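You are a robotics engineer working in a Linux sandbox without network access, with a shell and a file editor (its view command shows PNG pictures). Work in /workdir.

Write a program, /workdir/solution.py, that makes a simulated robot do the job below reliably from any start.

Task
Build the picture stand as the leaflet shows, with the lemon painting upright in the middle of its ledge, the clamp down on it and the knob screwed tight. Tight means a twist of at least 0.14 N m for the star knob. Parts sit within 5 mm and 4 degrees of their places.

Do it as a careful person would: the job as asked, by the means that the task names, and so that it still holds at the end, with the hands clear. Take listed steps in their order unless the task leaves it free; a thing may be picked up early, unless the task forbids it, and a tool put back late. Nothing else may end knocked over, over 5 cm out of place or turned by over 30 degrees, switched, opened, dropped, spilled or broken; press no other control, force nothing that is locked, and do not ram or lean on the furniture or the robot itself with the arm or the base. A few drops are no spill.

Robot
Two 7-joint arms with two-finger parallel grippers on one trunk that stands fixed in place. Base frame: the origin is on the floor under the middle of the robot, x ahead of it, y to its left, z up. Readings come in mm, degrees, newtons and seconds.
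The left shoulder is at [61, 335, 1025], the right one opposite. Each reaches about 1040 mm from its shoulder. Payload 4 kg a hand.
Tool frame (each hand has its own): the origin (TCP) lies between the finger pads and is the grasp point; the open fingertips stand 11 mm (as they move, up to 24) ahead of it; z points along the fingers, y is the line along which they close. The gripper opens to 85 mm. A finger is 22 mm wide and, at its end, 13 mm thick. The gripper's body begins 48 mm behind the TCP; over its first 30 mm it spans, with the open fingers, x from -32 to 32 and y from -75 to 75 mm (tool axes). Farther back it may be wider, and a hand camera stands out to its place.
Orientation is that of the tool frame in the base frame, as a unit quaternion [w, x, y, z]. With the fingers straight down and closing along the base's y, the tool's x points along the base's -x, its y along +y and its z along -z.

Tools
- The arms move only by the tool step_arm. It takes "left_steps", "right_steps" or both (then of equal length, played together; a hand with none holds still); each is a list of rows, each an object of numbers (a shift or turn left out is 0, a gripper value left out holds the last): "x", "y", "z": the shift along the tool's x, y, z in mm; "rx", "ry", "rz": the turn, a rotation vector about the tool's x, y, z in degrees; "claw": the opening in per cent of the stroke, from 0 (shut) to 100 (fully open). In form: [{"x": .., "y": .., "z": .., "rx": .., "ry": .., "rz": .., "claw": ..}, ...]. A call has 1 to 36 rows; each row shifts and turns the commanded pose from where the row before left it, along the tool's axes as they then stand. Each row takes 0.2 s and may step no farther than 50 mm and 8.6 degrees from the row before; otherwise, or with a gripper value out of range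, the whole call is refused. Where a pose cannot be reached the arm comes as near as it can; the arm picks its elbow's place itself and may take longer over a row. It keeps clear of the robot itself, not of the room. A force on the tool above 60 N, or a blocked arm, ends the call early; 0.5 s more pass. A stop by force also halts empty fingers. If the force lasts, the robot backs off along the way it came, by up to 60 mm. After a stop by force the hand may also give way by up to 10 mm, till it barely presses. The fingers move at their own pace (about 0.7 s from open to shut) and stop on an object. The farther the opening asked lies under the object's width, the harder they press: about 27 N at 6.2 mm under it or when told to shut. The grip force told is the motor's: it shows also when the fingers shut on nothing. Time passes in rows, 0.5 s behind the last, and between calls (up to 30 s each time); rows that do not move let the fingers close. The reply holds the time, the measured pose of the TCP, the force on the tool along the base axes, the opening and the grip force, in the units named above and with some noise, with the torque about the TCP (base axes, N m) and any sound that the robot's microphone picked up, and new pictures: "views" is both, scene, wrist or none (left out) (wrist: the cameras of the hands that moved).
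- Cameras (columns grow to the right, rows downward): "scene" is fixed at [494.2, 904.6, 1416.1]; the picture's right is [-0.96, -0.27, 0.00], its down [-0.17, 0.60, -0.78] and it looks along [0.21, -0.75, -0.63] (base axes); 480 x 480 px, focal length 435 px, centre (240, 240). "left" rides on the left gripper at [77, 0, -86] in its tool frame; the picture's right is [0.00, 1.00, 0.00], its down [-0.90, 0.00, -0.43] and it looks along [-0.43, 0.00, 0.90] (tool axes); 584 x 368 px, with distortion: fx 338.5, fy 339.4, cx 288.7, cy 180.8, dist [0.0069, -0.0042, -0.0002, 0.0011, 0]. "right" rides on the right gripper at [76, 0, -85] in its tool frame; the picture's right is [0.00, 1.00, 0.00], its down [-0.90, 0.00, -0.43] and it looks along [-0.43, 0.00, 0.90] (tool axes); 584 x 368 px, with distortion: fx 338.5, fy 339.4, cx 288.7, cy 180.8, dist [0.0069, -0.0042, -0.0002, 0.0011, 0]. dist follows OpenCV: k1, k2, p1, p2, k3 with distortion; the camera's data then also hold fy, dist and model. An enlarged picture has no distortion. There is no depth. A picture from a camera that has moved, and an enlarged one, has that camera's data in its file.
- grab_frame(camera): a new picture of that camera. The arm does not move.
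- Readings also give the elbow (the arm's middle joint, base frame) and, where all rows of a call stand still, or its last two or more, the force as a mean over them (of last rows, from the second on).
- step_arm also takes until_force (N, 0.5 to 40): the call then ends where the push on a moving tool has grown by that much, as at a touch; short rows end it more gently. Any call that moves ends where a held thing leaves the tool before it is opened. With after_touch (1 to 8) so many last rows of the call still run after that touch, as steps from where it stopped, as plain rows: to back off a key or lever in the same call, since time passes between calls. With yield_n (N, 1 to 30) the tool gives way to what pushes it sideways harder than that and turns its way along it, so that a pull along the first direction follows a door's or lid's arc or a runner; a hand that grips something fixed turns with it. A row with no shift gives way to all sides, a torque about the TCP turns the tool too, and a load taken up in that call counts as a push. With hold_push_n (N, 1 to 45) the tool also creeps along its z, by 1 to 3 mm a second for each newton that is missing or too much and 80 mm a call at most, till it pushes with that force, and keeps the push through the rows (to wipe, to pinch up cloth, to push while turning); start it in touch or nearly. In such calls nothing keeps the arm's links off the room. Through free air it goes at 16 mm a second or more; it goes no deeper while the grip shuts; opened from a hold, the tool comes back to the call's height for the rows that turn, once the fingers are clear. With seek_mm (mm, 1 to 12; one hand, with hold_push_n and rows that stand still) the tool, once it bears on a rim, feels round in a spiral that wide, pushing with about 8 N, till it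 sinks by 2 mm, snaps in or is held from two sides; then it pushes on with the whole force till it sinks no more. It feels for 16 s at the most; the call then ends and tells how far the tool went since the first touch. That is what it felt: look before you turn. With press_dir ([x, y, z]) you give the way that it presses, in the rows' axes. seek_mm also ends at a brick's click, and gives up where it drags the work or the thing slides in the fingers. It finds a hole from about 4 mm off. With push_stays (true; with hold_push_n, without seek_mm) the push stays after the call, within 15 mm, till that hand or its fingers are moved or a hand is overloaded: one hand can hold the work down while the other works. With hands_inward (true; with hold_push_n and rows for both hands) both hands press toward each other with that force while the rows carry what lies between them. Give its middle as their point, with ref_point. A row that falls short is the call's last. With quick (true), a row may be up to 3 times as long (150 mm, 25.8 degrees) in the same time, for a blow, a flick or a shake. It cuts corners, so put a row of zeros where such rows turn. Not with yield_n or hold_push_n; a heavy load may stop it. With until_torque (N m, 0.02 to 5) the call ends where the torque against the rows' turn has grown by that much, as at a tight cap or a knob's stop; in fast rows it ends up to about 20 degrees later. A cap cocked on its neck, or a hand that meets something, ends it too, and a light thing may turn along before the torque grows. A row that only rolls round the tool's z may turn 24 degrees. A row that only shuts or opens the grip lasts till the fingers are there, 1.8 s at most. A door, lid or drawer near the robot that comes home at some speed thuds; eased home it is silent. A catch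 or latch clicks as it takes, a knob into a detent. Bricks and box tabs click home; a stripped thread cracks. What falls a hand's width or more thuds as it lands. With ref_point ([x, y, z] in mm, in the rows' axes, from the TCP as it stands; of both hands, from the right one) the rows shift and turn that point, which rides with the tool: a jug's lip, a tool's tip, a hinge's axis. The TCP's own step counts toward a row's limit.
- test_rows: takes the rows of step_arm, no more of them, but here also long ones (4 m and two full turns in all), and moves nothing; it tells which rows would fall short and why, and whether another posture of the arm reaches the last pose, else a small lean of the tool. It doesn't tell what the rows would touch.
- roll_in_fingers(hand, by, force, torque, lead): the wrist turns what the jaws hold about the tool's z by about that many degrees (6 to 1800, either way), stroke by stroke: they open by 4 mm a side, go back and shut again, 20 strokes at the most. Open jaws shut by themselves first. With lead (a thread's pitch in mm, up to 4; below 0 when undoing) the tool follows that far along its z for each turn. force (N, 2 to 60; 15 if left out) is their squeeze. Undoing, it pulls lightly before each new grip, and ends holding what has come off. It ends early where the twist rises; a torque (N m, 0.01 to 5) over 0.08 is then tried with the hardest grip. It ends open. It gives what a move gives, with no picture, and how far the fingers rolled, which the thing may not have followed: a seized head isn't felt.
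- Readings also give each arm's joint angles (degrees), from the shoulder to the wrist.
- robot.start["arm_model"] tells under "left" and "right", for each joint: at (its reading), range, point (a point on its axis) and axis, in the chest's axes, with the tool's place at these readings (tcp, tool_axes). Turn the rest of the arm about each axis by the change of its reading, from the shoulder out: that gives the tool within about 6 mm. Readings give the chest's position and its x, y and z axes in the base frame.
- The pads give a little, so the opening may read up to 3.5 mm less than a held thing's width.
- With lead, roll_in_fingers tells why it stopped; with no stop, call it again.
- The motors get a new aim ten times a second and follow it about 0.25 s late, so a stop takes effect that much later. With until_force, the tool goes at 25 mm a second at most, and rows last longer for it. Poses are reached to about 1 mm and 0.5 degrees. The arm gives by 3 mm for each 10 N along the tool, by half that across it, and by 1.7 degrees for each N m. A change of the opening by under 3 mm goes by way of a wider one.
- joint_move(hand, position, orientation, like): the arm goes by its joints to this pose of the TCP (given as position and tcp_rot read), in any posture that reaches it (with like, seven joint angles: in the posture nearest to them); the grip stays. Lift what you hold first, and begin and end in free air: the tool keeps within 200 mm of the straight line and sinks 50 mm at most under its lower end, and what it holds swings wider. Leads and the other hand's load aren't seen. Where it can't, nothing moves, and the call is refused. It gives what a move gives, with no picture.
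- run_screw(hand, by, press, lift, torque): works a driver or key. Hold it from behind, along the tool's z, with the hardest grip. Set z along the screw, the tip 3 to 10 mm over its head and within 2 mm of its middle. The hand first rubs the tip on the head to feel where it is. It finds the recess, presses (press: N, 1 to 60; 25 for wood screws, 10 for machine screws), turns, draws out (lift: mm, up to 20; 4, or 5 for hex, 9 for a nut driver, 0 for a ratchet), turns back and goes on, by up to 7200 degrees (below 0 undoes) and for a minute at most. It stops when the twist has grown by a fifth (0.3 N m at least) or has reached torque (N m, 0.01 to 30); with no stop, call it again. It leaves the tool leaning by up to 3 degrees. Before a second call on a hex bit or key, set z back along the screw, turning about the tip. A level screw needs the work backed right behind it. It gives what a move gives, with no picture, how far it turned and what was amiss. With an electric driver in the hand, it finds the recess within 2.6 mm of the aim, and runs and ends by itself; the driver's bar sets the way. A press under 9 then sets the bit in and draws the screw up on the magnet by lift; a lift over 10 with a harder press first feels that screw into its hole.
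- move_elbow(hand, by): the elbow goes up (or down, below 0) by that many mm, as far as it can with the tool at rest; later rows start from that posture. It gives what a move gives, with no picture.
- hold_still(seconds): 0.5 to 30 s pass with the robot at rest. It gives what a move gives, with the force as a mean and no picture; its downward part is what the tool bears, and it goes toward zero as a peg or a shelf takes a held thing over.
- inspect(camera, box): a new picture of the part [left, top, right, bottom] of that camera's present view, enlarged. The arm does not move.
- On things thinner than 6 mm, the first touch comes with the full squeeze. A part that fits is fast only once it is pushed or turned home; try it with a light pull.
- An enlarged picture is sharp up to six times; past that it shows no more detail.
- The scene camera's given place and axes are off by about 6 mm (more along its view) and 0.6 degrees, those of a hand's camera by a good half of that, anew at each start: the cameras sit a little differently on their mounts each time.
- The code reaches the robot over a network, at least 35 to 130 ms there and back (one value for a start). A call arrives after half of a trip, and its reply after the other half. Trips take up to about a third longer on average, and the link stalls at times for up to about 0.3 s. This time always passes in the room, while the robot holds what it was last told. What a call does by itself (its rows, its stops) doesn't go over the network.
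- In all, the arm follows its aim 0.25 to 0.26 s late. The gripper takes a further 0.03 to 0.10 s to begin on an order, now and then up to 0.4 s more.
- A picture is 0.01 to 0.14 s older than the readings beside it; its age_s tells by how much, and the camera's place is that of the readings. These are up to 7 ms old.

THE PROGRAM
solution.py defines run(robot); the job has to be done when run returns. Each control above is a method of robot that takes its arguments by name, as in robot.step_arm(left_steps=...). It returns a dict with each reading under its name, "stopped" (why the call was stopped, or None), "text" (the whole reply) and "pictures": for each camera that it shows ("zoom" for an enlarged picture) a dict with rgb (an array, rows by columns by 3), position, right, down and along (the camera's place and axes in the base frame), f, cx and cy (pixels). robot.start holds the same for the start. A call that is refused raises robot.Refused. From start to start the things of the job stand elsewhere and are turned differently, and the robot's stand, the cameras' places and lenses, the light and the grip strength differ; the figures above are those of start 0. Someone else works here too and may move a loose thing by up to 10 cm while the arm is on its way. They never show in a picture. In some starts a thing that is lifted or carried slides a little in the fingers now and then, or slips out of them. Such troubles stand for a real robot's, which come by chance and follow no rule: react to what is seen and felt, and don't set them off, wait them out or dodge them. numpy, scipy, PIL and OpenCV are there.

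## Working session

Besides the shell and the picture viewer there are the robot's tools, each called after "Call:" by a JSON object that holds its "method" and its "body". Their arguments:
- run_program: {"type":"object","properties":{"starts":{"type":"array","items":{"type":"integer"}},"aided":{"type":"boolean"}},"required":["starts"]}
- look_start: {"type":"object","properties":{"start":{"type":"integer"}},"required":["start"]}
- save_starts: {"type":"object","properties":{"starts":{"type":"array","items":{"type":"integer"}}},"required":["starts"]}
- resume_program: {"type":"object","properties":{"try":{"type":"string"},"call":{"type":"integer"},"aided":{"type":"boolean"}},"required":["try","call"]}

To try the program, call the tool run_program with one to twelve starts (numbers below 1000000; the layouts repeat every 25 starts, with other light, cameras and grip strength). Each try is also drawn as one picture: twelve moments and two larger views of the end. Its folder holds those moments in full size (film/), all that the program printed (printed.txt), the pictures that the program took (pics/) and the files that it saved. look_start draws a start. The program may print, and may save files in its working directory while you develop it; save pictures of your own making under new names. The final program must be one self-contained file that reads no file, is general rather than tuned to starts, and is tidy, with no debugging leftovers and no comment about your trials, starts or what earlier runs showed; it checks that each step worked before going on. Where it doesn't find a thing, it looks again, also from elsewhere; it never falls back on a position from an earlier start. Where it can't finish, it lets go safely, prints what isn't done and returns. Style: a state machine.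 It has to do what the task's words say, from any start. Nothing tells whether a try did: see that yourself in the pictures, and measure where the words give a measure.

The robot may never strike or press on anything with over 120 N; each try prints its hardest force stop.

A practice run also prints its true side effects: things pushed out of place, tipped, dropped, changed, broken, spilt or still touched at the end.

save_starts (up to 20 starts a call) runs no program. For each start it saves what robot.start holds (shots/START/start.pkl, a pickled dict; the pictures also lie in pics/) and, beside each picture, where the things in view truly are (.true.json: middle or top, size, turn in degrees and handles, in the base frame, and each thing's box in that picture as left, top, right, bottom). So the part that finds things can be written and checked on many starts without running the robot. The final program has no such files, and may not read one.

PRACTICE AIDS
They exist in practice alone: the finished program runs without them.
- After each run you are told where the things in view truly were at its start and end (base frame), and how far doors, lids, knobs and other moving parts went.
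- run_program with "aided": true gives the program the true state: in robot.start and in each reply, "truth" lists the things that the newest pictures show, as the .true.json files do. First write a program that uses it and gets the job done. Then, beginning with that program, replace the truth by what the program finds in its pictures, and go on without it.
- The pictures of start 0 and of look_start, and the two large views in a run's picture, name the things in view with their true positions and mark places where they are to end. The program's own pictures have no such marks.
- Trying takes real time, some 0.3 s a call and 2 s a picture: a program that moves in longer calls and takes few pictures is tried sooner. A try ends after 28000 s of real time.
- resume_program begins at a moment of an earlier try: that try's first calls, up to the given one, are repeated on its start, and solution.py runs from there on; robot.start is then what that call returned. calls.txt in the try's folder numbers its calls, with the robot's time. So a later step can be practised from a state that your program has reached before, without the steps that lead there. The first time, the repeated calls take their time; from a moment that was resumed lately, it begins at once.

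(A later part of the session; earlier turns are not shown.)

```bash
cd /workdir; cat dev/i_fit.py; cat dev/y_dev.py; cat /tmp/st.py
```

```text
# ----------------------------------------------------------- model fitting

def visible_edges(shape, T, picture, blockers, spacing=4.0):
    """Edge samples in view: model points, model tangents, whether outline, and length in mm."""
    camera = picture.pose
    eye = apply(inv(T), camera[:3, 3])
    pixel = np.linalg.norm(eye - shape.middle) / picture.f
    stride = max(1, int(spacing * pixel / 1.5))
    rows = shape.rows[stride // 2::stride]
    core, tangent, n1, n2, radius = rows[:, :3], rows[:, 3:6], rows[:, 6:9], rows[:, 9:12], rows[:, 12:13]
    view = unit(eye - core)
    f1, f2 = (view * n1).sum(1), (view * n2).sum(1)
    crease = (f1 > 0.06) & (f2 > 0.06)
    side = unit(np.cross(tangent, view))
    side *= np.sign((side * (n1 + n2)).sum(1, keepdims=True))
    normal = np.where(crease[:, None], unit(n1 + n2), side)
    points = core + radius * normal
    keep = np.maximum(f1, f2) > 0.0
    keep &= ~(crease & ((radius[:, 0] > 2.5) | ((n1 * n2).sum(1) > 0.5)))
    keep &= np.abs((tangent * view).sum(1)) < 0.95
    placed = apply(T, points)
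    keep &= picture.inside(picture.project(placed, camera)[0], 5.0) & (placed[:, 2] > TABLE_HEIGHT + 3.5)
    index = np.flatnonzero(keep)
    index = index[~hidden(eye, points[index] + 1.2 * view[index], shape.boxes, 1.0)]
    index = index[~hidden(camera[:3, 3], apply(T, points[index] + 1.2 * view[index]), blockers, 0.3)]
    return points[index], tangent[index], ~crease[index], rows[index, 13] * stride


def edge_candidates(picture, pixels, along, normals, reach):
    """Offsets in pixels and strengths of the three best edges across each sample."""
    offsets = np.arange(-reach - 3, reach + 4, dtype=float)
    spots = (pixels[:, None, None] + normals[:, None, None] * offsets[:, None]
             + along[:, None, None] * np.array([-3.0, -1.0, 1.0, 3.0])[:, None, None]).astype(np.float32)
    spots = spots.reshape(len(pixels), -1, 2)
    profile = cv2.remap(picture.tone, spots, None, cv2.INTER_LINEAR, borderMode=cv2.BORDER_REPLICATE)
    profile = profile.reshape(len(pixels), 4, -1, 3).mean(1)
    slope = (profile[:, 3:-1] - profile[:, 1:-3]) * 0.75 + (profile[:, 4:] - profile[:, :-4]) * 0.125
    chroma = slope - slope.mean(2, keepdims=True)
    g = np.sqrt((slope ** 2).mean(2) + 6.0 * (chroma ** 2).mean(2))
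    left, middle, right = g[:, :-2], g[:, 1:-1], g[:, 2:]
    strength = np.where((middle >= left) & (middle > right), middle, 0.0)
    fine = offsets[3:-3] + 0.5 * (left - right) / np.minimum(left - 2 * middle + right, -1e-6)
    best = np.argsort(-strength, 1)[:, :3]
    return np.take_along_axis(fine, best, 1), np.take_along_axis(strength, best, 1)


class Freedom:
    """A small unknown motion about a pivot frame; spread holds its six deviations (mm, degrees)."""

    def __init__(self, pivot, spread):
        self.pivot, self.spread = pivot, np.maximum(np.asarray(spread, float), 1e-3)
        self.back, self.x = np.linalg.inv(pivot), np.zeros(6)

    def change(self):
        return self.pivot @ frame(self.x[:3], rot(self.x[3:])) @ self.back

    def slopes(self, points, normals):
        lever = np.cross(points - self.pivot[:3, 3], normals)
        return np.c_[normals @ self.pivot[:3, :3], np.radians(lever) @ self.pivot[:3, :3]]


class Body:
    """A shape whose pose is fitted.

    Seen is the length of its edges in view and support the share that the pictures bear out;
    weakest is that share for the edges that fix it along its worst axis.
    """

    def __init__(self, shape, start, *freedoms):
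        self.shape, self.start, self.freedoms = shape, start, freedoms
        self.support = self.weakest = self.seen = 0.0

    @property
    def pose(self):
        T = self.start
        for freedom in self.freedoms[::-1]:
            T = freedom.change() @ T
        return T


def borne_out(body):
    return body.seen > 25.0 and body.support > body.shape.clarity and body.weakest > 0.5 * body.shape.clarity


class Evidence:
    """The edges found in one picture near where a body's pose predicts them."""

    def __init__(self, body, picture, wobble, blockers, reach):
        self.body, self.picture, self.wobble = body, picture, wobble
        T = wobble.change() @ body.pose
        self.points, tangents, outline, self.length = visible_edges(body.shape, T, picture, blockers)
        if len(self.points) < 4:
            return
        placed = apply(T, self.points)
        pixels, depth = picture.project(placed)
        along = unit(picture.project(apply(T, self.points + 0.5 * tangents))[0] - pixels)
        self.normals, self.scale = along[:, ::-1] * (1, -1), depth / picture.f
        span = int(np.clip(reach / np.median(self.scale), 3, 45))
        offsets, strength = edge_candidates(picture, pixels, along, self.normals, span)
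        self.found = (pixels * self.normals).sum(1)[:, None] + offsets
        self.quality = strength ** 2 / (strength ** 2 + 0.025 ** 2) * (strength > 0.008)
        self.quality *= 0.5 + 0.5 * strength / (strength.max(1, keepdims=True) + 1e-6)
        self.sigma = np.hypot(np.where(outline, 0.2, 0.4), 0.35 * self.scale)
        across = np.c_[self.normals, -(self.normals * (pixels - picture.centre)).sum(1) / picture.f]
        across = across @ picture.pose[:3, :3].T
        self.slopes = {f: f.slopes(placed, across) for f in (wobble, *body.freedoms)}
        self.counts = (self.length * np.where(outline, 1.0, 0.5))[:, None] * (across @ T[:3, :3]) ** 2

    def pull(self, slack):
        """Miss in mm, likeness and weight of each sample, with the candidates judged at the given slack."""
        pixels = self.picture.project(apply(self.wobble.change() @ self.body.pose, self.points))[0]
        miss = (self.found - (pixels * self.normals).sum(1)[:, None]) * self.scale[:, None]
        like = self.quality / (1.0 + (miss / np.hypot(slack, 1.5 * self.sigma)[:, None]) ** 2 / 2) ** 2
        best = like.argmax(1)[:, None]
        miss, like = (np.take_along_axis(v, best, 1)[:, 0] for v in (miss, like))
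        return miss, like, like * self.length / 15.0 / (self.sigma ** 2 + 0.25 * slack ** 2)


def fit_bodies(bodies, pictures, hiders, reach=6.0):
    """Fits the bodies' freedoms to the pictures' edges; each viewpoint may be a little off."""
    wobbles = {}
    for picture in pictures:
        place = picture.pose[:3, 3]
        same = [w for w in wobbles.values() if np.linalg.norm(w.pivot[:3, 3] - place) < 1.0]
        wobbles[picture] = same[0] if same else Freedom(picture.pose, (0.4, 0.4, 0.4, 0.07, 0.07, 0.07))
    freedoms = list(dict.fromkeys([f for body in bodies for f in body.freedoms] + list(wobbles.values())))
    slots = {f: np.arange(6 * k, 6 * k + 6) for k, f in enumerate(freedoms)}
    prior = np.concatenate([f.spread for f in freedoms]) ** -2.0
    for window in reach / 2.0 ** np.arange(np.ceil(np.log2(reach)) + 1):
        solids = {body: body.shape.boxes.at(body.pose) for body in bodies}
        evidence = [Evidence(body, picture, wobbles[picture], Boxes.join(
                        [picture.blockers, hiders] + [solids[b] for b in bodies if b is not body]), window + 0.5)
                    for body in bodies for picture in pictures]
        for slack in window * np.array([0.5, 0.35, 0.25, 0.2] if window > 1.0 else [0.4, 0.2, 0.0, 0.0]):
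            H, g = np.diag(prior), -prior * np.concatenate([f.x for f in freedoms])
            tally = {body: np.zeros((2, 3)) for body in bodies}
            for item in (item for item in evidence if len(item.points) >= 4):
                miss, like, w = item.pull(slack)
                J, where = np.hstack(list(item.slopes.values())), np.concatenate([slots[f] for f in item.slopes])
                H[np.ix_(where, where)] += (J.T * w) @ J
                g[where] += (J.T * w) @ miss
                tally[item.body] += like @ item.counts, item.counts.sum(0)
            step = np.linalg.solve(H, g)
            for f in freedoms:
                f.x = f.x + step[slots[f]]
    for body, (support, seen) in tally.items():
        body.support, body.seen = support.sum() / max(seen.sum(), 1.0), seen.sum()
        body.weakest = ((support + 3.0 * body.support) / (seen + 3.0)).min()




import pickle,time,os,copyreg
np.set_printoptions(precision=2,suppress=True,linewidth=190)
class Logged:
    """dev: counts calls and logs them"""
    def __init__(s,robot,n=0): s.r=robot; s.start=robot.start; s.Refused=robot.Refused; s.n=n; s.last=None; s.verbose=False; s.n0=n; s.t0=time.time()
    def __getattr__(s,m):
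        def f(**k):
            if s.n>s.n0+1400 or time.time()-s.t0>3900: raise SystemExit('dev limit')
            try: out=getattr(s.r,m)(**k); s.n+=1
            except s.Refused as e: print(f'   [{s.n} {m}] REFUSED',e); raise
            if 't' in out: s.last=out
            if out.get('stopped') and 'as much as was asked' not in out['stopped']: print(f'   [{s.n} {m}] STOP',out['stopped'])
            for key in out:
                if 'sound' in key or 'heard' in key: print(f'   [{s.n}]',key,out[key])
            if s.verbose: print(out['text'])
            return out
        return f
StandMoved=Trouble
def as_module():
    import sys,types
    m=types.ModuleType(__name__); m.__dict__.update(globals()); sys.modules[__name__]=m
def dump(obj,rig,name):
    as_module()
    r=rig.robot; rig.robot=None; pics=rig.readings.pop('pictures',None)
    pickle.dump((obj,r.n),open(f'{name}_{r.n}.pkl','wb')); rig.robot=r
def draw(pic,items,name):
    im=np.ascontiguousarray(cv2.resize(pic.rgb,None,fx=2,fy=2,interpolation=cv2.INTER_CUBIC))
    for shape,T,hid in items:
        pts=visible_edges(shape,T,pic,Boxes.join([pic.blockers,hid]))[0]
        for u,v in pic.project(apply(T,pts))[0]: cv2.circle(im,(int((u*2+.5)*4),int((v*2+.5)*4)),5,(0,255,0),-1,cv2.LINE_AA,2)
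    cv2.imwrite(name+'.jpg',im[...,::-1])
def v6(T): return np.r_[T[:3,3],rotvec(T[:3,:3])]
DRAW=True
def dev_state(b,state):
    r=b.cell.rig.robot; p=b.plan
    print(f'[{r.n}] t={b.cell.rig.readings["t"]:.0f} cpu={time.process_time():.0f} {state.__name__}',*( [p.part.name,p.arm.name,f'cost {p.cost:.0f} w {p.width:.0f} grasp',p.grasp[:3,3].round(),p.grasp[:3,2].round(1),'fits' if p.fits else p.way[-1][:2,3].round()] if state.__name__ in('take','draw_near','rake') else []),flush=True)
    grips={n:q.grips for n,q in b.parts.items()}
    for q in b.parts.values(): q.grips=None
    dump((b,state.__name__),b.cell.rig,'s_'+state.__name__)
    for n,q in b.parts.items(): q.grips=grips[n]
def dev_measure(e,bodies,pictures,arm):
    base=list(bodies)[0]; beam=bodies[base].pose@BEAM; n=e.cell.rig.robot.n
    out=[f'base {bodies[base].support:.2f} {(v6(inv(base.pose)@bodies[base].pose)[[0,1,5]]).round(1)}']
    for p,b in bodies.items():
        if p is base: continue
        if arm and p is arm.load: out.append(f'HELD {p.name} {b.seen:.0f} {b.support:.2f} {b.weakest:.2f} d{v6(inv(arm.pose)@b.pose@inv(p.hold)).round(1)} at{v6(inv(beam@p.seat)@b.pose).round(1)}')
        elif p is list(bodies)[-1-bool(arm)] or b.seen>25 and b.support<0.4: out.append(f'{p.name} {b.seen:.0f} {b.support:.2f} {b.weakest:.2f} {v6(inv(beam@p.seat)@b.pose).round(1)}')
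    print(f'    [{n}]','; '.join(out).replace('  ',' '))
    if DRAW:
        for i,pic in enumerate(pictures):
            draw(pic,[(b.shape,b.pose,Boxes.join([c.shape.boxes.at(c.pose) for c in bodies.values() if c is not b])) for b in bodies.values()],f'm{n}_{i}')
def dev_confirm(e,part,body,pictures):
    n=e.cell.rig.robot.n
    if body.seen: print(f"    [{n}] confirm", part.name, round(body.seen), round(body.support, 2), round(body.weakest, 2), v6(inv(part.pose) @ body.pose).round(1) if part.pose is not None else v6(body.pose))
    if DRAW and not borne_out(body) and body.seen>25:
        for i,pic in enumerate(pictures): draw(pic,[(part.shape,body.pose,e.cell.things(part))],f'c{n}_{part.name.replace(" ","")}_{i}')
def dev_trouble(t):
    if not isinstance(t,Trouble):
        import traceback; print(traceback.format_exc())
def dev_found(e,part,pose,pictures):
    n=e.cell.rig.robot.n
    if part.last_seen is not None or part.upset:
        print(f'    [{n}] found',part.name,apply(pose,part.shape.middle).round(),'up',pose[2,:3].round(2))
        if DRAW:
            for i,pic in enumerate(pictures[:3]): draw(pic,[(part.shape,pose,e.cell.things(part))],f'f{n}_{part.name.replace(" ","")}_{i}')
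def load_state(path,robot=None):
    as_module()
    (b,name),n=pickle.load(open(path,'rb'))
    fresh=make_parts()
    for k,q in b.parts.items():
        for a in ('grips','shape','rests','twins','lookalikes','seat','entry'): setattr(q,a,getattr(fresh[k],a))
    for q in b.parts.values(): vars(q).setdefault('shunned',[])
    vars(b).setdefault('tight',False); vars(b).setdefault('moves',Counter()); vars(b).setdefault('doubted',[]); vars(b.cell).setdefault('touched',None)
    if robot: b.cell.rig.robot=Logged(robot,n)
    return b,name
def run(robot):
    global PATIENCE
    PATIENCE=int(open('/workdir/dev/PATIENCE').read())
    if robot.start['t']>0:
        b,name=load_state(open('/workdir/dev/RESUME').read().strip(),robot); b.troubles=[t for t in b.troubles[-1:] if name=='recover']; b.cell.rig.readings.update(robot.start)
    else: b,name=Builder(Logged(robot)),'survey'
    if os.path.exists('/workdir/dev/SCENE.py'):
        g=dict(globals(),b=b,name=name); exec(open('/workdir/dev/SCENE.py').read(),g); return
    b.work(getattr(b,name))
# load a pickled state offline
exec(open('/workdir/dev/off.py').read()); exec(load_code(*'abcdefghijklmnop')); exec(open('/workdir/dev/y_dev.py').read())
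import pickle
class U(pickle.Unpickler):
    def find_class(s,m,n):
        if n in globals() and not m.startswith(('numpy','scipy','builtins','functools')): return globals()[n]
        return super().find_class(m,n)
def state(path):
    (b,name),n=U(open(path,'rb')).load(); fresh=make_parts()
    for k,q in b.parts.items():
        for a in ('grips','shape','rests','twins','lookalikes','seat','entry'): setattr(q,a,getattr(fresh[k],a)); vars(q).setdefault('shunned',[])
    vars(b).setdefault('moves',Counter()); vars(b).setdefault('doubted',[]); vars(b.cell).setdefault('touched',None)
    return b
from collections import Counter
def desc(grip,gs): return dict(Counter(tuple(int(v) for v in np.round(grip.poses[g][:3,2]*10))+(int(np.sign(np.round(grip.poses[g][2,0],2))),) for g in gs))
def why(b,name):
    c=b.cell; pl=b.planner; p=b.parts[name]
    for arm in c.arms:
        sp=Space(arm.kin,c.obstacles(p),TRUNK)
        for grip in p.grips:
            al=np.arange(len(grip.cost))
            take=Choices(sp,grip.poses,grip.width,takings(p,p.pose),al,grip.width+14); put=Choices(sp,grip.poses,grip.width,[(partial(putting,w),0) for w,_ in pl.ways_in(p)],al,grip.width+14)
            both=np.intersect1d(take.grasp,put.grasp)
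            print(arm.name,grip.width,len(al),'\n take',desc(grip,set(take.grasp)),'\n put',desc(grip,set(put.grasp)),'\n both',desc(grip,both))
            if len(both): print(' tracks put',desc(grip,put.tracks(both)),'take',desc(grip,take.tracks(both)))
def run_pics(b,run,lo,hi):
    import json,glob
    out=[]
    for f in sorted(glob.glob(run+'/pics/*.json')):
        n,cam=f.split('/')[-1][:-5].split('_')
        if lo<=int(n)<=hi and cam in('left','right'):
            d=json.load(open(f)); d['rgb']=cv2.imread(f[:-5]+'.png')[...,::-1]; arm=b.cell.rig.arms[cam]
            R=np.stack([d[k] for k in('right','down','along')],1)@CAMERA_MOUNT[:3,:3].T
            pos=np.array(d['position'])-R@CAMERA_MOUNT[:3,3]
            p=Picture(d,arm,pos,finger_boxes(60).at(frame(pos,R)).grown(8.0)); p.n=int(n); out.append(p)
    return out
```

```bash
cd /workdir; cat dev/e_arm.py; cat dev/l_grasp.py
```

```text
# --------------------------------------------------------------- the robot

CAMERA_MOUNT = frame((76.8, 0.0, -85.3), np.array([[0.0, -0.9026, -0.4305],
                                                   [1.0, 0.0, 0.0],
                                                   [0.0, -0.4305, 0.9026]]) / (1.0, 1.0000086, 1.0000086))
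LENS = np.array([338.5, 289.0, 181.0])
PICTURE_SIZE = np.array([584.0, 368.0])


class Trouble(Exception):
    """A step did not go as planned."""


class Refusal(Trouble):
    """The robot refused a call."""


class Moved(Trouble):
    """The thing that the work is done on has to be found anew."""

    def __init__(self, part):
        super().__init__(part)
        self.part = part

    def __str__(self):
        return f"the {self.part.name} is not where it was"


class BadHold(Trouble):
    """The part has to be taken anew."""


class Arm:
    """One arm: its readings, its commanded pose and its camera."""

    def __init__(self, rig, name):
        self.rig, self.name = rig, name
        start = rig.robot.start
        self.kin = Kinematics(start["arm_model"][name], np.array(start["chest position"]))
        self.mount = CAMERA_MOUNT.copy()
        self.table_colour = None
        self.aim = self.pose
        self.load = None
        self.way_out = []
        self.moving = False

    def reading(self, key):
        return self.rig.readings[f"{self.name}_{key}"]

    @property
    def pose(self):
        w, x, y, z = self.reading("tcp_rot")
        return frame(self.reading("position"), Rotation.from_quat([x, y, z, w]).as_matrix())

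    @property
    def joints(self):
        return np.array(self.reading("joint angles"), float)

    @property
    def roll(self):
        """The last joint's angle, counted the way that drives a screw in."""
        return self.joints[6] * self.kin.sign[6] * self.kin.tool[2, 2]

    @property
    def opening(self):
        return float(self.reading("finger_gap"))

    @property
    def force(self):
        return np.array(self.reading("ft_force"), float)

    def boxes(self, with_load=True):
        groups = [limb_boxes(self.kin, self.kin.forward(self.joints)[1]).item(0),
                  hand_boxes(self.opening).at(self.pose)]
        if self.load and with_load:
            groups.append(self.load.shape.boxes.at(self.pose @ self.load.hold))
        return Boxes.join(groups)

    def step(self, rows, **options):
        """Plays rows; returns why they were cut short, or None."""
        stopped = self.rig.call("step_arm", **{f"{self.name}_steps": rows}, **options)
        self.moving = bool(stopped) or any(set(row) - {"claw"} for row in rows[-2:])
        for row in rows:
            v = [row.get(k, 0.0) for k in ("x", "y", "z", "rx", "ry", "rz")]
            self.aim = self.aim @ frame(v[:3], rot(v[3:]))
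        if stopped:
            self.aim = self.pose
        elif "hold_push_n" in options:
            self.take_up(self.aim[:3, :3] @ options.get("press_dir", EZ))
        return stopped

    def take_up(self, direction):
        """Counts further moves, along that direction, from where the tool has got to."""
        self.aim = moved(self.aim, direction * (direction @ (self.pose - self.aim)[:3, 3]))

    def rows_to(self, goals, pace):
        rows, last = [], self.aim
        for goal in goals:
            distance, angle = difference(last, goal)
            n = int(max(1, np.ceil(distance / pace), np.ceil(angle / min(6.0, 1.0 + pace / 3.0))))
            poses = [between(last, goal, k / n) for k in range(n + 1)]
            for a, b in zip(poses, poses[1:]):
                d = inv(a) @ b
                values = np.r_[d[:3, 3], rotvec(d[:3, :3])]
                rows.append(dict(zip(("x", "y", "z", "rx", "ry", "rz"), map(float, values))))
            last = goal
        return rows

    def line(self, *goals, pace=20.0, rest=0, **options):
        """Straight moves through the goals at pace mm a row, then rest rows at a standstill."""
        rows = self.rows_to(goals, pace) + [{}] * rest
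        for i in range(0, len(rows), 36):
            stopped = self.step(rows[i:i + 36], **options)
            if stopped:
                return stopped
        return None

    def settle(self, goal):
        """Moves to the goal in free air, and makes up for a sag that exceeds the joints' coarseness."""
        for _ in range(3):
            if self.line(goal, rest=2):
                raise Trouble(f"the {self.name} hand met something")
            if close_to(self.pose, goal, 1.6, 0.6):
                break
            self.aim = between(self.aim, self.pose, 0.7)

    def wait(self, seconds=0.5):
        self.rig.call("hold_still", seconds=seconds)

    def steady(self):
        if self.moving:
            self.wait(0.8)
            self.moving = False

    def grip(self, opening):
        self.step([{"claw": float(np.clip(opening / 0.85, 0.0, 100.0))}])

    def swing(self, q, halvings=3):
        """Goes by the joints to the posture q, in shorter legs if refused; tells whether it got there."""
        T = self.kin.forward(q)[0][0]
        x, y, z, w = Rotation.from_matrix(T[:3, :3]).as_quat()
        try:
            stopped = self.rig.call("joint_move", hand=self.name, position=T[:3, 3].tolist(),
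                                    orientation=[w, x, y, z], like=q.tolist())
        except Refusal:
            return halvings > 0 and all(self.swing(leg, halvings - 1) for leg in ((self.joints + q) / 2, q))
        self.aim, self.moving = self.pose if stopped else T, True
        if stopped:
            raise Trouble(f"the {self.name} arm was stopped on its way: {stopped}")
        points = self.kin.forward(np.array([self.joints, q]))[1]
        return np.linalg.norm(points[0] - points[1], axis=1).max() < 90.0 and np.abs(self.joints - q).max() < 90.0


class Rig:
    """The robot and its latest readings."""

    def __init__(self, robot):
        self.robot = robot
        self.readings = dict(robot.start)
        self.arms = {name: Arm(self, name) for name in HANDS}

    def call(self, method, **arguments):
        try:
            reply = getattr(self.robot, method)(**arguments)
        except self.robot.Refused as refusal:
            raise Refusal(f"{method} was refused: {refusal}") from None
        self.readings.update(reply)
        return reply["stopped"]

    def other(self, arm):
        return self.arms["left" if arm.name == "right" else "right"]


# ----------------------------------------------------------- grasp planning

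HOVER = 70.0
LIFT = 70.0
SLACK = 14.0
KNOB_ROOM = 45.0
EASY = 90.0
SKEWS = (15.0, -15.0, 28.0, -28.0, 40.0, -40.0, 50.0, -50.0)
SITES = ((630.0, -90.0), (612.0, -90.0), (625.0, -83.0), (645.0, -87.0), (618.0, -97.0))


def raised(T, height):
    T = T.copy()
    T[..., 2, 3] += height
    return T


def stations(*poses, spacing=35.0):
    """Poses along straight lines through the given ones."""
    out = [poses[0]]
    for a, b in zip(poses, poses[1:]):
        n = int(np.ceil(difference(a, b)[0] / spacing + 1e-6))
        out += [between(a, b, (k + 1) / n) for k in range(n)]
    return out


def swung(pose, grasps, skew):
    """For each grasp, the part's pose when it is swung by the skew about the upright between the fingertips."""
    tips = (pose @ grasps @ (0.0, 0.0, 12.0, 1.0))[:, :3]
    return pivoted(np.tile(rot(EZ, skew), (len(tips), 1, 1)), tips, tips) @ pose


def taking(pose, grasps, out=LIFT / 2 * EZ, skew=0.0):
    """Tool paths that come along the fingers to a part and, in their last two steps, shift it out and lift it.

    Fingers that come with a skew swing the part round as they shut.
    """
    tool = swung(pose, grasps, skew) @ grasps
    free = shift(*out) @ tool
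    return np.stack([tool @ shift(z=-HOVER), tool @ shift(z=-HOVER / 2), tool, free, raised(free, LIFT / 2)], 1)


def way_free(part, pose, things):
    """The shortest shift that frees a part from the things that it is tucked under, so that it can be lifted."""
    def room(out):
        way = stations(pose, moved(pose, out), moved(pose, out + LIFT * EZ), spacing=8.0)
        return min(gap(part.shape.boxes.at(np.array(way[1:])), things).min(), 0.0)

    sideways = [rot(EZ, a) @ (1.0, 0.0, up) for up in (1.0, 0.1) for a in range(0, 360, 45)]
    directions = [EZ] + [unit(d + 0.05 * EZ) for d in [*pose[:3, :3].T, *-pose[:3, :3].T, *sideways] if d[2] > -0.02]
    shifts = [length * d for length in (LIFT / 2, 70.0, 110.0) for d in directions]
    if not part.upset or in_its_rest(part, pose) or room(shifts[0]) > -1.5:
        return shifts[0]
    return max(shifts, key=lambda out: room(out) - 0.02 * np.linalg.norm(out))


def can_swing(part, pose, grasps, skew, opening, things):
    """For each grasp: whether the open fingers pass the part with that skew, and it has room to swing round."""
    path, here = taking(pose, grasps, skew=skew), part.shape.boxes.at(pose[None])
    passing = [gap(hand_boxes(opening).at(path[:, k]), here.item(0), 5.0) for k in (1, 2)]
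    rooms = [gap(part.shape.boxes.at(swung(pose, grasps, share * skew)), things, 5.0) for share in (0.5, 1.0)]
    return (np.minimum(*passing) > 2.5) & (np.minimum(*rooms) > min(gap(here, things)[0], 0.0) - 3.0)


def tipped(painting, angle):
    """The painting's pose when its rest is tipped over one edge of its foot."""
    foot = shift(0.0, -35.0 * np.sign(angle), 0.0) @ inv(IN_REST)
    return painting @ foot @ turn(EX, angle) @ inv(foot)


def dragged(painting, angle, goal, last):
    """The painting's poses as it slides in its tipped rest to the goal and is raised to the last angle."""
    return [tipped(between(painting, goal, t), angle + share * (last - angle))
            for t, share in ((0.0, 0.0), (0.35, 0.0), (0.7, 0.0), (1.0, 0.0), (1.0, 0.5), (1.0, 1.0))]


def tipping(painting, angle, grasps):
    """Tool poses that reach slantwise over the painting's top and tip it nearly in line with the fingers."""
    side = np.sign(angle)
    top = shift(0.0, 8.6 * side, 160.0)

    def astride(share):
        slant = top @ turn(EX, (1.0 - share) * (angle + 8.0 * side)) @ inv(top)
        return (tipped(painting, share * angle) @ slant
                @ shift(0.0, -14.0 * side * (1.0 - share), -8.0 * (1.0 - share ** 3)) @ grasps)

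    return [astride(0.0) @ shift(z=-back) for back in (55.0, 30.0)] + [astride(s) for s in (0.0, 0.4, 0.75)]


def drawing(painting, angle, goal, last, grasps):
    """Tool paths that tip the painting, slide it to the goal and let it stand up again."""
    return np.stack(tipping(painting, angle, grasps) + [T @ grasps for T in dragged(painting, angle, goal, last)]
                    + tipping(goal, last, grasps)[::-1], 1)


def pushing(pose, goal, pushers):
    """Tool paths that come down behind a part, push it to the goal and draw back."""
    before = moved(pose, 8.0 * unit((pose - goal)[:3, 3])) @ pushers
    way = [between(pose, goal, t) for t in (0.0, 0.35, 0.7, 1.0)]
    coming = np.stack([before @ shift(z=-back) for back in (HOVER, HOVER / 2, 0.0)], 1)
    return np.concatenate([coming, putting(way, pushers)], 1)


def hooks(part, away, opening):
    """Tool poses, in the part's frame, whose fingertips reach slantwise over its far edge and touch it."""
    boxes, hand, across, poses = part.boxes(), hand_boxes(opening), np.cross(away, EZ), []
    is_tip = np.isin(np.arange(len(hand.half)), (0, 3))
    tops = np.unique(boxes.corners()[:, 2].reshape(-1, 8).max(1).round())
    for slant, top, side in itertools.product((-30.0, -10.0, 15.0, 30.0, 45.0, 55.0), tops, (1.0, -1.0)):
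        T = tool_frame((apply(part.pose, part.shape.middle) + 200.0 * away) * (1, 1, 0),
                       rot(across, slant) @ -EZ, side * across)
        poses.append(raised(T, max(top - 12.0, TABLE_HEIGHT + 4.5) - hand.some(is_tip).at(T).corners()[:, 2].min()))
    poses = np.array(poses)
    for _ in range(15):
        poses[:, :3, 3] -= gap(hand.at(poses), boxes)[:, None] * away
    bite = -gap(hand.some(is_tip).at(shift(*(2.0 * EZ - 12.0 * away)) @ poses), boxes)
    good = (bite > 3.5) & (gap(hand.some(~is_tip).at(poses), boxes) > 3.0)
    return inv(part.pose) @ poses[good]


def putting(way, grasps):
    """Tool paths that carry a part along its way and, in their last two steps, draw back."""
    tool = way[-1] @ grasps
    return np.stack([T @ grasps for T in way] + [tool @ shift(z=-25.0), tool @ shift(z=-60.0)], 1)


def resuming(pose, way, grasps):
    """Tool paths that come to a part and carry it on along its way."""
    return np.concatenate([taking(pose, grasps)[:, :3], putting(way, grasps)], 1)


def reach_costs(kin, paths):
    """What the arm's stretch along each tool path costs; infinite beyond its reach."""
    wrist = paths[..., :3, 3] - kin.hand * paths[..., :3, 2]
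    stretch = np.linalg.norm(wrist - kin.shoulder, axis=-1) / (kin.upper + kin.fore)
    most, least = stretch.max(-1), stretch.min(-1)
    return np.where((most < 0.988) & (least > 0.38),
                    250.0 * np.maximum(most - 0.92, 0.0) + 150.0 * np.maximum(0.5 - least, 0.0), np.inf)


def working_hand(width, opening):
    return Boxes.join([finger_boxes(opening), finger_boxes(width), PALM.grown(2.0), WRIST.grown(2.0)])


def height_over_table(hand, T):
    extent = np.abs(T[:, 2, :3]) @ hand.half.T + hand.radius
    return (T[:, 2, :3] @ hand.centre.T - extent).min(1) + T[:, 2, 3] - TABLE_HEIGHT


class Choices:
    """The free tool paths for some grasps of one grip, in any of several manners."""

    def __init__(self, space, poses, width, manners, grasps, opening):
        self.space = space
        self.paths = np.concatenate([make(poses[grasps]) for make, _ in manners])
        self.grasp = np.tile(grasps, len(manners))
        self.manner = np.repeat(np.arange(len(manners)), len(grasps))
        self.cost = np.array([cost for _, cost in manners])[self.manner] + reach_costs(space.kin, self.paths)
        self.keep(np.isfinite(self.cost))
        hand, room = working_hand(width, opening), np.full(len(self.cost), 8.0)
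        for k in np.roll(np.arange(self.paths.shape[1]), 3):
            above = height_over_table(hand, self.paths[:, k]) > 1.8
            self.keep(above)
            room = np.minimum(room[above], gap(hand.at(self.paths[:, k]), space.above_table, 8.0))
            self.keep(room > 2.0)
            room = room[room > 2.0]
        self.cost += 4.0 * (8.0 - room)

    def keep(self, which):
        self.paths, self.grasp, self.manner, self.cost = (
            v[which] for v in (self.paths, self.grasp, self.manner, self.cost))

    def least_costs(self, count):
        least = np.full(count, np.inf)
        np.minimum.at(least, self.grasp, self.cost)
        return least

    def tracks(self, grasps, onward=None):
        """For each grasp that the arm can follow: (cost, row, joint track), close to the onward tracks."""
        rows = [np.flatnonzero(self.grasp == g) for g in grasps]
        rows = np.array([r for group in rows for r in group[np.argsort(self.cost[group])[:3]]], int)
< truncated lines 355-480 >
...here."""
        part, place = plan.part, plan.way[-1]
        in_block = part.name == "knob" and place[2, 2] > 0.99
        if not in_block and gap(part.shape.boxes.at(place[None]), self.standing())[0] > 5.0:
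            return [(plan.way, 0.0)]
        rest = max((rest @ twin for rest in part.rests for twin in part.twins), key=lambda T: T[2, :3] @ place[2, :3])
        return [(way_down(pose), cost) for pose, cost in self.spots(part, site, [rest])]

    def fitting(self, part, pose):
        """A plan that takes the part at the pose straight to its seat, or None."""
        plan = self.move(part, pose, self.ways_in(part), along_the_stud if part.name == "knob" else None)
        if plan:
            plan.purpose = "fit"
        return plan

    def fitting_on(self, part):
        """A plan that takes hold of a part that is stuck on the stand and carries it on to its seat, or None."""
        seat = self.parts["base"].pose @ BEAM @ part.seat
        manners = [(partial(resuming, part.pose, stations(part.pose @ shift(z=10.0), seat)), 0.0)]
        plans = [self.stroke("fit", part, grip.poses, grip.cost, grip.width, grip.width + SLACK, manners, seat)
                 for grip in part.grips]
        return min(filter(None, plans), key=lambda plan: plan.cost, default=None)

    def onward(self, plan, ways):
        """Plans the rest of a move anew for the part as it now sits in the fingers; tells whether it could."""
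        arm, grasp = plan.arm, inv(plan.part.hold)
        space, found = Space(arm.kin, self.cell.obstacles(), TRUNK), []
        for way, cost in ways:
            put = Choices(space, grasp[None], plan.width, [(partial(putting, way), cost)], [0], plan.width + SLACK)
            found += [(total, way, track) for total, _, track in put.tracks([0], {0: (0, 0, [arm.joints])}).values()]
        if found:
            plan.grasp, (_, plan.way, plan.put_track) = grasp, min(found, key=lambda f: f[0])
        return bool(found)

    @contextmanager
    def imagining(self, site, part):
        """The table as it will be when the part's turn comes, with the stand at the site."""
        poses = {name: other.pose for name, other in self.parts.items()}
        self.parts["base"].pose = site
        for name in ORDER[:ORDER.index(part.name)]:
            if not self.parts[name].fitted:
                self.parts[name].pose = site @ BEAM @ self.parts[name].seat
        try:
            yield
        finally:
            for name, pose in poses.items():
                self.parts[name].pose = pose

    def room_at(self, part, poses, things):
        """The room around the part at each pose; none where it would reach over the table's edge."""
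        boxes = part.shape.boxes.at(poses)
        nearest = (boxes.centre[..., 0] - (np.abs(boxes.axes[..., 0, :]) * boxes.half).sum(-1)).min(1)
        return np.minimum(gap(boxes, things, 130.0), 3.0 * (nearest - self.room.front))

    def standing(self, *without):
        """The obstacles over the table's top."""
        obstacles = self.cell.obstacles(*without)
        return obstacles.some(obstacles.centre[:, 2] > TABLE_HEIGHT)

    def can_drag(self, painting, angle, goal):
        rest = self.parts["rest"]
        both = Boxes.join([painting.shape.boxes, rest.shape.boxes.at(inv(IN_REST))])
        both = both.at(np.array(dragged(stood_up(painting.pose), angle, goal, 0.0)))
        return gap(both, self.standing(painting, rest)).min() > 6.0

    def nearer_places(self, painting):
        """Places to slide the painting to in its rest; those that leave the rest in order come first."""
        home, found = stood_up(painting.pose) @ inv(self.cell.drawn), []
        for x, y, yaw in itertools.product((0, -20, -34, -42, -70, -100), (0, 24, -24), range(-52, 53, 13)):
            pose = moved(home @ turn(EZ, yaw), (x, y, 0.0))
            if not close_to(pose, painting.pose, 8.0, 6.0) and self.can_drag(painting, 0.0, pose):
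                cost = 0.4 * np.hypot(x, y) + 0.2 * abs(y) + 0.8 * abs(yaw)
                found.append((pose, cost + 150.0 * (not close_to(pose, home, 42.5, 26.5))))
        return sorted(found, key=lambda spot: spot[1])

    def drawing_near(self, painting, site):
        """A plan that slides the painting in its rest to where it can be lifted out upright and fitted."""
        painting.pose = stood_up(painting.pose)
        grip, start, side = painting.grips[0], painting.pose, np.sign(painting.pose[0, 1])
        costs = np.where((grip.poses[:, 2, 3] > 140.0) & (grip.poses[:, 2, 2] < -0.45), grip.cost, np.inf)
        spots = self.good_spots(painting, site, self.nearer_places(painting))
        while some := sorted(itertools.islice(spots, 5), key=lambda spot: spot[1]):
            for goal, _ in some:
                manners = [(partial(drawing, start, side * angle, goal, side * last), angle + 0.6 * last)
                           for angle in (0, 10, 18, 25, 31, 37) if self.can_drag(painting, side * angle, goal)
                           for last in {0, angle // 2, angle}]
                plan = self.stroke("draw", painting, grip.poses, costs, grip.width, grip.width + 40.0, manners, goal)
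                if plan:
                    return plan
        return None

    def pushing_back(self, rest):
        """A plan that pushes the empty rest toward its place with shut fingers, off its middle to turn it."""
        side, back = np.sign(rest.pose[0, 1]), inv(self.cell.drawn)
        yaw = 0.7 * heading(back)
        advance = max(0.7 * side * back[1, 3], 70.0 * abs(np.radians(yaw)))
        touch = np.array([np.clip(5.0 * side * yaw, -48.0, 48.0), -35.0 * side, 0.0])
        ends, pushers = [(x, y, fingertip(0.0)) for x in (-11, 11) for y in (-13, 13)], []
        for pitch, slant, roll in itertools.product((50, 65, 80), (0, 25, -25, 50, -50), (0, 90, 180, 270)):
            T = turn(EZ, 90.0 * side + slant) @ turn(EY, 90.0 + pitch) @ turn(EZ, roll)
            tips = apply(T, ends)
            foremost = tips[np.argmax(side * tips[:, 1])]
            pushers.append(moved(T, touch - (*foremost[:2], tips[:, 2].min() - 4.0)))
        goal = rest.pose @ shift(y=side * advance) @ turn(EZ, yaw)
        return self.stroke("push", rest, np.array(pushers), np.zeros(len(pushers)), 0.0, 0.0,
                           [(partial(pushing, rest.pose, goal), 0.0)], goal)

    def raking(self, part):
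        """A plan that slides the part with the fingertips, which also turns it square to them, or None."""
        middle, things, best = shift(*apply(part.pose, part.shape.middle)), self.standing(part), None
        x, y, _ = min(part.pose[:3, :3].T, key=lambda axis: abs(axis[2]))
        own = np.degrees(np.arctan2(y, x))
        for azimuth in np.r_[own + np.arange(0.0, 360.0, 90.0), np.arange(-60.0, 61.0, 20.0)]:
            away, skew = rot(EZ, azimuth) @ EX, (azimuth - own + 45.0) % 90.0 - 45.0
            if best and best.cost < 100.0 + 3.0 * abs(skew):
                continue
            square = middle @ turn(EZ, skew) @ inv(middle) @ part.pose
            opening = np.clip(np.ptp(part.shape.boxes.at(square).corners() @ np.cross(away, EZ)) - 40.0, 0.0, 70.0)
            pushers = hooks(part, away, opening)
            for distance in (50.0, 90.0, 130.0) if len(pushers) else ():
                way = [moved(T, -t * distance * away) for t in (0.25, 0.5, 0.75, 1.0) for T in (part.pose, square)]
                room = self.room_at(part, np.array(way), things).min()
                plan = room > 8.0 and self.stroke(
                    "rake", part, pushers, 2.0 * ((part.pose @ pushers)[:, 2, 3] - TABLE_HEIGHT), opening, opening,
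                    [(partial(pushing, part.pose, way[-2]), 3.0 * abs(skew) + max(0.0, 30.0 - room))], way[-1])
                if plan:
                    lift = self.lifting(part, way[-1])
                    plan.cost += 2.0 * lift.cost if lift else 500.0 - distance * away[0]
                    best = plan if best is None or plan.cost < best.cost else best
        return best

    def spots(self, part, site, rests):
        """Free places to lay the part down, as (pose, cost), the handiest first."""
        if in_its_rest(part, part.pose):
            return self.nearer_places(part)
        things = Boxes.join([self.standing(part), self.parts["base"].shape.boxes.at(site).grown(20.0)])
        xy = np.mgrid[self.room.front + 40.0:800.0:30.0, self.room.wall + 120.0:640.0:35.0].reshape(2, -1).T
        block, found = self.parts["block"].pose, []
        for rest, yaw in itertools.product(rests, np.arange(0.0, 180.0 if part.name == "rail" else 360.0, 30.0)):
            if part.name == "knob" and rest[2, 2] > 0.99 and block is not None:
                found.append((block @ IN_BLOCK @ turn(EZ, yaw), 0.0))
                continue
            poses = np.tile(frame((0, 0, self.room.table), rot(EZ, yaw)) @ rest, (len(xy), 1, 1))
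            poses[:, :2, 3] += xy
            room = self.room_at(part, poses, things)
            for y, extra in ((site[1, 3] + 300.0, 0.0), (site[1, 3] - 300.0, 0.0), (0.0, 25.0)):
                cost = extra + np.hypot(0.2 * (xy[:, 0] - 610.0), 0.08 * (xy[:, 1] - y))
                cost += np.interp(room, (0.0, 60.0, 130.0), (50.0, 14.0, 0.0))
                cost[(room < 24.0) | (np.abs(xy[:, 1] - y) > (130.0 if extra else 300.0))] = np.inf
                if np.isfinite(cost.min()):
                    found.append((poses[cost.argmin()], cost.min()))
        return sorted(found, key=lambda spot: spot[1])

    def good_spots(self, part, site, spots):
        """Those of the spots from which the part can be fitted, with the cost of that added."""
        for pose, cost in spots:
            with self.imagining(site, part):
                plan = self.fitting(part, pose)
            if plan:
                yield pose, cost + plan.cost

    def laying(self, part, pose, spots, skew=0.0):
        """A plan that takes the part at the pose to one of the spots, or None."""
        return self.move(part, pose, [(way_down(T), 0.5 * cost) for T, cost in spots], skew=skew) if spots else None

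    def swinging(self, part, site):
        """A plan that takes the part with the least skew and lays it down, its usual side up if it can, or None."""
        spots = [(T, cost + 60.0 * (not part.lies_alike(T, part.rests[0])))
                 for T, cost in self.spots(part, site, part.rests)]
        return next(filter(None, (self.laying(part, part.pose, spots, skew) for skew in SKEWS)), None)

    def clearing(self, part, site):
        """A plan that takes away a loose part which keeps the fingers from this one, or None."""
        for other in (self.parts[name] for name in ORDER if name not in (part.name, "painting", "knob")):
            if not other.fitted and gap(other.shape.boxes.at(other.pose[None]), part.boxes(), 80.0)[0] < 80.0:
                pose, other.pose = other.pose, None
                helps, other.pose = self.can_take(part), pose
                if helps and self.can_take(other):
                    return self.relay(other, site)
        return None

    def relay(self, part, site):
        """A plan that lays the part down where it can be fitted from, or else one move nearer to that."""
        if in_its_rest(part, part.pose):
            return self.drawing_near(part, site)
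        if not self.can_take(part):
            return self.swinging(part, site) or self.clearing(part, site) or self.raking(part)
        good = list(self.good_spots(part, site, self.spots(part, site, part.rests[:1])))
        plan, legs = self.laying(part, part.pose, good), []
        for pose, cost in [] if plan else self.spots(part, site, part.rests):
            same_side = part.lies_alike(pose, part.pose)
            near = np.linalg.norm(apply(pose, part.shape.middle) - apply(part.pose, part.shape.middle)) < 60.0
            leg = self.laying(part, part.pose, [(pose, cost)])
            if leg and (any(self.good_spots(part, site, [(pose, cost)])) or self.laying(part, pose, good)):
                return leg
            if leg and not (same_side and near):
                leg.cost += 100.0 * same_side
                legs.append(leg)
        plan = plan or min(legs, key=lambda leg: leg.cost, default=None)
        return plan or self.swinging(part, site) or self.raking(part)

    def setting_base(self, site):
        """A plan that takes the base to the site, or nearer to the robot if it can't."""
        base = self.parts["base"]
        return self.move(base, base.pose, [(way_down(site), 0.0)]) or self.raking(base)

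    def sites(self):
        """Places for the stand, facing the robot, as (pose, cost, parts in the way)."""
        base, ys = self.parts["base"], np.arange(self.room.wall + 440.0, 170.0, 4.0)
        loose = [self.parts[name] for name in ORDER if name != "painting"]
        kept = self.cell.things(base, *loose)
        if abs(wrap(heading(base.pose) + 90.0)) < 15.0 and 590.0 < base.pose[0, 3] < 670.0:
            yield base.pose, 0.0, []
        for x, yaw in SITES:
            poses = np.array([frame((max(x, self.room.front + 90.0), y, self.room.table), rot(EZ, yaw)) for y in ys])
            boxes = base.shape.boxes.at(poses)
            rooms = np.array([gap(boxes, part.boxes(), 35.0) for part in loose])
            cost = 0.1 * np.abs(ys - 30.0) + np.where(rooms < 7.0, 150.0, 0.05 * (35.0 - rooms) ** 2).sum(0)
            cost += 12.0 * (KNOB_ROOM - gap(boxes, self.parts["knob"].boxes(), KNOB_ROOM).clip(0.0))
            best = np.where(gap(boxes, kept) > 20.0, cost, 1e4).argmin()
            yield poses[best], 60.0 + cost[best], [part for part, room in zip(loose, rooms[:, best]) if room < 7.0]

    def choose_site(self):
        """The best site, and the parts that have to be laid elsewhere before the stand is built there."""
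        base, best = self.parts["base"], (np.inf, None, None)
        for site, cost, awkward in self.sites():
            if site is not base.pose and not self.move(base, base.pose, [(way_down(site), 0.0)]):
                cost += 500.0
            for part in (self.parts[name] for name in ORDER):
                if cost >= best[0]:
                    break
                with self.imagining(site, part):
                    plan = part not in awkward and self.fitting(part, part.pose)
                    if not (plan or part in awkward or part.name == "painting" or self.can_take(part, EASY)):
                        awkward.append(part)
                    spots = [] if plan else self.spots(part, site, part.rests[:1])
                cost += plan.cost if plan else 120.0 + next(self.good_spots(part, site, spots), (None, 2000.0))[1]
                if part in awkward:
                    cost += 500.0 * (part.name == "knob") + 1000.0 * (not self.can_take(part))
            print("site", site[:2, 3].round(), round(heading(site)), round(cost), [p.name for p in awkward])  # DEV
            if cost < best[0]:
                best = cost, site, awkward
        return best[1:]
```

```bash
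cd /workdir; cat dev/d_plan.py | sed -n 1,175p; grep -n "things(" dev/m_eyes.py dev/n_hands.py dev/j_find.py | cut -c1-170
```

```text
# ---------------------------------------------------------- motion planning

SWIVELS = np.arange(-90.0, 91.0, 15.0)
JOINT_COST = np.array([1.0, 1.0, 0.7, 0.8, 0.6, 0.7, 0.45])


class Space:
    """Where one arm may go among fixed obstacles, with a given opening and load.

    The brink is the least x that the tool should keep to.
    """

    def __init__(self, kin, obstacles, robot, opening=85.0, load=None):
        self.kin, self.obstacles, self.robot = kin, obstacles, robot
        self.hand = hand_boxes(opening)
        self.tool = self.hand if load is None else Boxes.join([self.hand, load])
        self.above_table = obstacles.some(obstacles.centre[:, 2] > TABLE_HEIGHT)
        self.brink = -np.inf

    def clearance(self, q, cap=40.0, with_tool=True):
        """Room in mm; the links and the rest of the robot get an extra margin."""
        q = np.atleast_2d(q)
        if len(q) > 300:
            return np.concatenate([self.clearance(q[i:i + 300], cap, with_tool) for i in range(0, len(q), 300)])
        T, points = self.kin.forward(q)
        limbs, tool = limb_boxes(self.kin, points), self.tool.at(T)
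        outer = Boxes(limbs.centre[:, :4], limbs.axes[:, :4], limbs.half[:4], limbs.radius[:4])
        room = gap(Boxes.join([tool] * with_tool + [limbs.grown(8.0)]), self.obstacles, cap)
        room = np.minimum(room, gap(Boxes.join([tool, outer]), self.robot, cap + 15.0) - 15.0)
        room = np.minimum(room, 0.4 * (T[:, 0, 3] - self.brink))
        shoulder, upper = points[:, 1:2], points[:, 3:4] - points[:, 1:2]
        along = np.clip(((tool.centre - shoulder) * upper).sum(2, keepdims=True) / self.kin.upper ** 2, -0.7, 1)
        own = np.linalg.norm(tool.centre - shoulder - along * upper, axis=2)
        return np.minimum(room, (own - np.linalg.norm(self.tool.half, axis=1) - 70.0).min(1))

    def within_reach(self, poses):
        wrist = poses[:, :3, 3] - self.kin.hand * poses[:, :3, 2]
        return np.linalg.norm(wrist - self.kin.shoulder, axis=1) < self.kin.upper + self.kin.fore - 5.0

    def postures(self, poses, margin=6.0):
        """All postures for poses (n, 4, 4) as (index of the pose, joints, swivel, flip)."""
        index, swivel, flip = (g.ravel() for g in np.meshgrid(np.arange(len(poses)), SWIVELS, (1.0, -1.0)))
        ok = self.within_reach(poses)[index]
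        index, swivel, flip = index[ok], swivel[ok], flip[ok]
        q = self.kin.inverse(poses[index], swivel, flip) if len(index) else np.zeros((0, 7))
        ok = self.kin.margin(q) > margin
        return index[ok], q[ok], swivel[ok], flip[ok]

    def follow(self, q, poses):
        """Joint tracks (n, m, 7) along poses (n, m, 4, 4) with least joint motion; nan if lost."""
        q, track = q.copy(), []
        for k in range(poses.shape[1]):
            for _ in range(3):
                T = self.kin.forward(q)[0]
                w = Rotation.from_matrix(poses[:, k, :3, :3] @ T[:, :3, :3].transpose(0, 2, 1)).as_rotvec()
                e = np.concatenate([poses[:, k, :3, 3] - T[:, :3, 3], 300.0 * w], 1)
                J = self.kin.jacobian(q)
                Jt = J.transpose(0, 2, 1)
                q = q + np.degrees(Jt @ np.linalg.solve(J @ Jt + 25.0 * np.eye(6), e[..., None]))[..., 0]
            track.append(np.where(np.linalg.norm(e, axis=1, keepdims=True) < 2.0, q, np.nan))
        return np.stack(track, 1)

    def tracks(self, paths, near=None):
        """For each tool path (n, m, 4, 4) that the arm can follow: (its index, a cost, the joint track).

        Near holds a posture for each path that its track should stay close to.
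        """
        if not len(paths):
            return []
        index, q, swivel, _ = self.postures(paths[:, 0], 8.0)
        if not len(q):
            return []
        track = np.concatenate([q[:, None], self.follow(q, paths[index, 1:])], 1)
        margin = self.kin.margin(track).min(1)
        cost = np.maximum(25.0 - margin, 0.0) + 0.12 * np.abs(swivel)
        cost += 0.3 * np.maximum(20.0 - np.abs(track[..., 5]).min(1), 0.0)
        cost += 0.1 * np.abs(np.diff(track, axis=1)).max(2).sum(1)
        if near is not None:
            cost += 0.12 * np.linalg.norm((q - near[index]) * JOINT_COST, axis=1)
        found = []
        for i in np.unique(index[margin > 6.0]):
            rows = np.flatnonzero((index == i) & (margin > 6.0))
            for row in rows[np.argsort(cost[rows])][:8]:
                room = self.clearance(track[row, ::2], 30.0, False).min()
                if room > 8.0 and self.clearance(q[row], 10.0)[0] > 6.0:
                    found.append((i, cost[row] + 0.5 * (30.0 - room), track[row]))
                    if room > 25.0:
                        break
        return found

    def segment_free(self, a, b, need):
        steps = max(2, int(np.abs(b - a) @ (0.5, 0.5, 0.4, 0.4, 0.25, 0.25, 0.15)) + 2)
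        q = np.linspace(a, b, steps)
        return all((self.clearance(part, 30.0) >= need(part)).all()
                   for part in (q[::4], q[2::4], q[1::2]) if len(part))

    def room_needed(self, start, goal, room=22.0):
        """The room to ask for at postures on a way; it grows from what the way's ends have."""
        ends = np.array([start, goal])
        have = np.minimum(self.clearance(ends) - 1.5, room)
        return lambda q: np.minimum((have + 0.6 * np.abs(q[:, None] - ends).max(2)).min(1), room)

    def arches(self, start, goal, point, rng, count=900):
        """Joint paths that take a point of the tool along arches over the straight line, and that point's places."""
        t = np.linspace(0.0, 1.0, int(np.clip(np.abs(goal - start).max() / 40.0 + 3.5, 4, 7)))[:, None]
        t_warped = t ** np.exp(rng.uniform(-0.5, 0.5, (count, 1, 1)))
        bulge = np.sin(np.pi * t).clip(0.0) ** 0.6 * rng.uniform(0.0, 1.0, (count, 1, 1))
        a, b = self.kin.forward(np.array([start, goal]))[0][:, :3] @ np.r_[point, 1.0]
        places = a + t * (b - a) + bulge * rng.uniform((-200.0, -200.0, -80.0), (120.0, 200.0, 320.0), (count, 1, 3))
        q = (start + t_warped * (goal - start) + 25.0 * bulge * rng.normal(size=(count, 1, 7))).reshape(-1, 7)
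        for _ in range(8):
            T, points, axes = self.kin.forward(q, True)
            reached = T[:, :3] @ np.r_[point, 1.0]
            Jt = np.cross(axes, reached[:, None] - points[:, :7])
            miss = (places.reshape(-1, 3) - reached)[..., None]
            q = q + np.degrees(Jt @ np.linalg.solve(Jt.transpose(0, 2, 1) @ Jt + 1e4 * np.eye(3), miss))[..., 0]
        q = q.reshape(count, -1, 7)
        ok = self.kin.margin(q[:, 1:-1]).min(1) > 5.0
        return q[ok], reached.reshape(count, -1, 3)[ok]

    def carrying(self, start, goal, point, risk, rng):
        """Joint waypoints that carry the point by a short way of little risk, or None."""
        need = self.room_needed(start, goal)
        paths, places = self.arches(start, goal, point, rng)
        cost = (np.linalg.norm(np.diff(places, axis=1), axis=2) * risk(places[:, 1:], places[:, :-1])).sum(1)
        cost += 2.0 * np.linalg.norm(np.diff(paths, axis=1) * JOINT_COST, axis=2).sum(1)
        paths = paths[np.argsort(cost)]
        for batch in np.split(paths, np.arange(40, len(paths), 40)) if len(paths) else ():
            q = np.concatenate([batch[:, 1:-1], (batch[:, 1:] + batch[:, :-1]) / 2], 1).reshape(-1, 7)
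            for path in batch[(self.clearance(q, 30.0) >= need(q)).reshape(len(batch), -1).all(1)]:
                if all(self.segment_free(a, b, need) for a, b in zip(path, path[1:])):
                    return [*path[1:-1], goal]
        return None

    def route(self, start, goal, rng, straight=True):
        """A list of joint waypoints from start to goal, or None."""
        need = self.room_needed(start, goal)
        if straight and self.segment_free(start, goal, need):
            return [goal]
        path = self.detour(start, goal, rng, need) or self.grow_trees(start, goal, rng, need)
        if path is None or len(path) == 3:
            return path and path[1:]
        i, short = 0, []
        while i < len(path) - 1:
            i = next(j for j in range(len(path) - 1, i, -1)
                     if j == i + 1 or self.segment_free(path[i], path[j], need))
            short.append(path[i])
        return short

    def detour(self, start, goal, rng, need):
        spread = np.array([25.0, 25.0, 25.0, 25.0, 25.0, 25.0, 20.0]) * rng.uniform(0.3, 1.5, (400, 1))
        via = start + rng.uniform(0.0, 1.0, (400, 1)) * (goal - start) + spread * rng.normal(size=(400, 7))
        via = via[self.kin.margin(via) > 5.0]
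        via = via[self.clearance(via) >= 35.0]
        cost = sum(np.linalg.norm((via - q) * JOINT_COST, axis=1) for q in (start, goal))
        for q in via[np.argsort(cost)[:40]]:
            if self.segment_free(start, q, need) and self.segment_free(q, goal, need):
                return [start, q, goal]
        return None

    def grow_trees(self, start, goal, rng, need):
        trees = [([start], [-1]), ([goal], [-1])]
        low = np.maximum(np.minimum(start, goal) - 70.0, self.kin.low + 5.0)
        high = np.minimum(np.maximum(start, goal) + 70.0, self.kin.high - 5.0)

        def extend(tree, target):
            i = int(np.argmin(np.linalg.norm((np.array(tree[0]) - target) * JOINT_COST, axis=1)))
            d = target - tree[0][i]
            q = tree[0][i] + d * min(1.0, 25.0 / (np.linalg.norm(d * JOINT_COST) + 1e-9))
            if not self.segment_free(tree[0][i], q, need):
                return None
            tree[0].append(q)
            tree[1].append(i)
            return q

dev/m_eyes.py:68:        hiders = self.cell.things(*adrift)
dev/m_eyes.py:75:                                   self.cell.things(*adrift), self.room.table)
dev/m_eyes.py:98:        seat, things, bodies = settled(part, self.parts["base"].pose)[0], self.cell.things(part), []
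dev/m_eyes.py:112:        body = max((refit(knob, block.pose @ IN_BLOCK @ turn(EZ, yaw), pictures, self.cell.things(knob))
dev/m_eyes.py:149:        body = refit(part, part.pose, pictures, self.cell.things(part))
dev/m_eyes.py:181:        fit_bodies(list(bodies.values()), pictures, Boxes.join([self.cell.things(*bodies), *veils]), 5.0)
dev/m_eyes.py:195:        part, things, best = arm.load, self.cell.things(), None
dev/m_eyes.py:211:        hiders = Boxes.join([self.cell.things()] + ([] if keep_clear is None else [keep_clear]))
dev/n_hands.py:129:        body = max((refit(rest, T, pictures, self.cell.things(rest), 9.0) for T in guesses),
dev/n_hands.py:431:            fit_bodies([body], pictures, self.cell.things(knob), 4.0)
```

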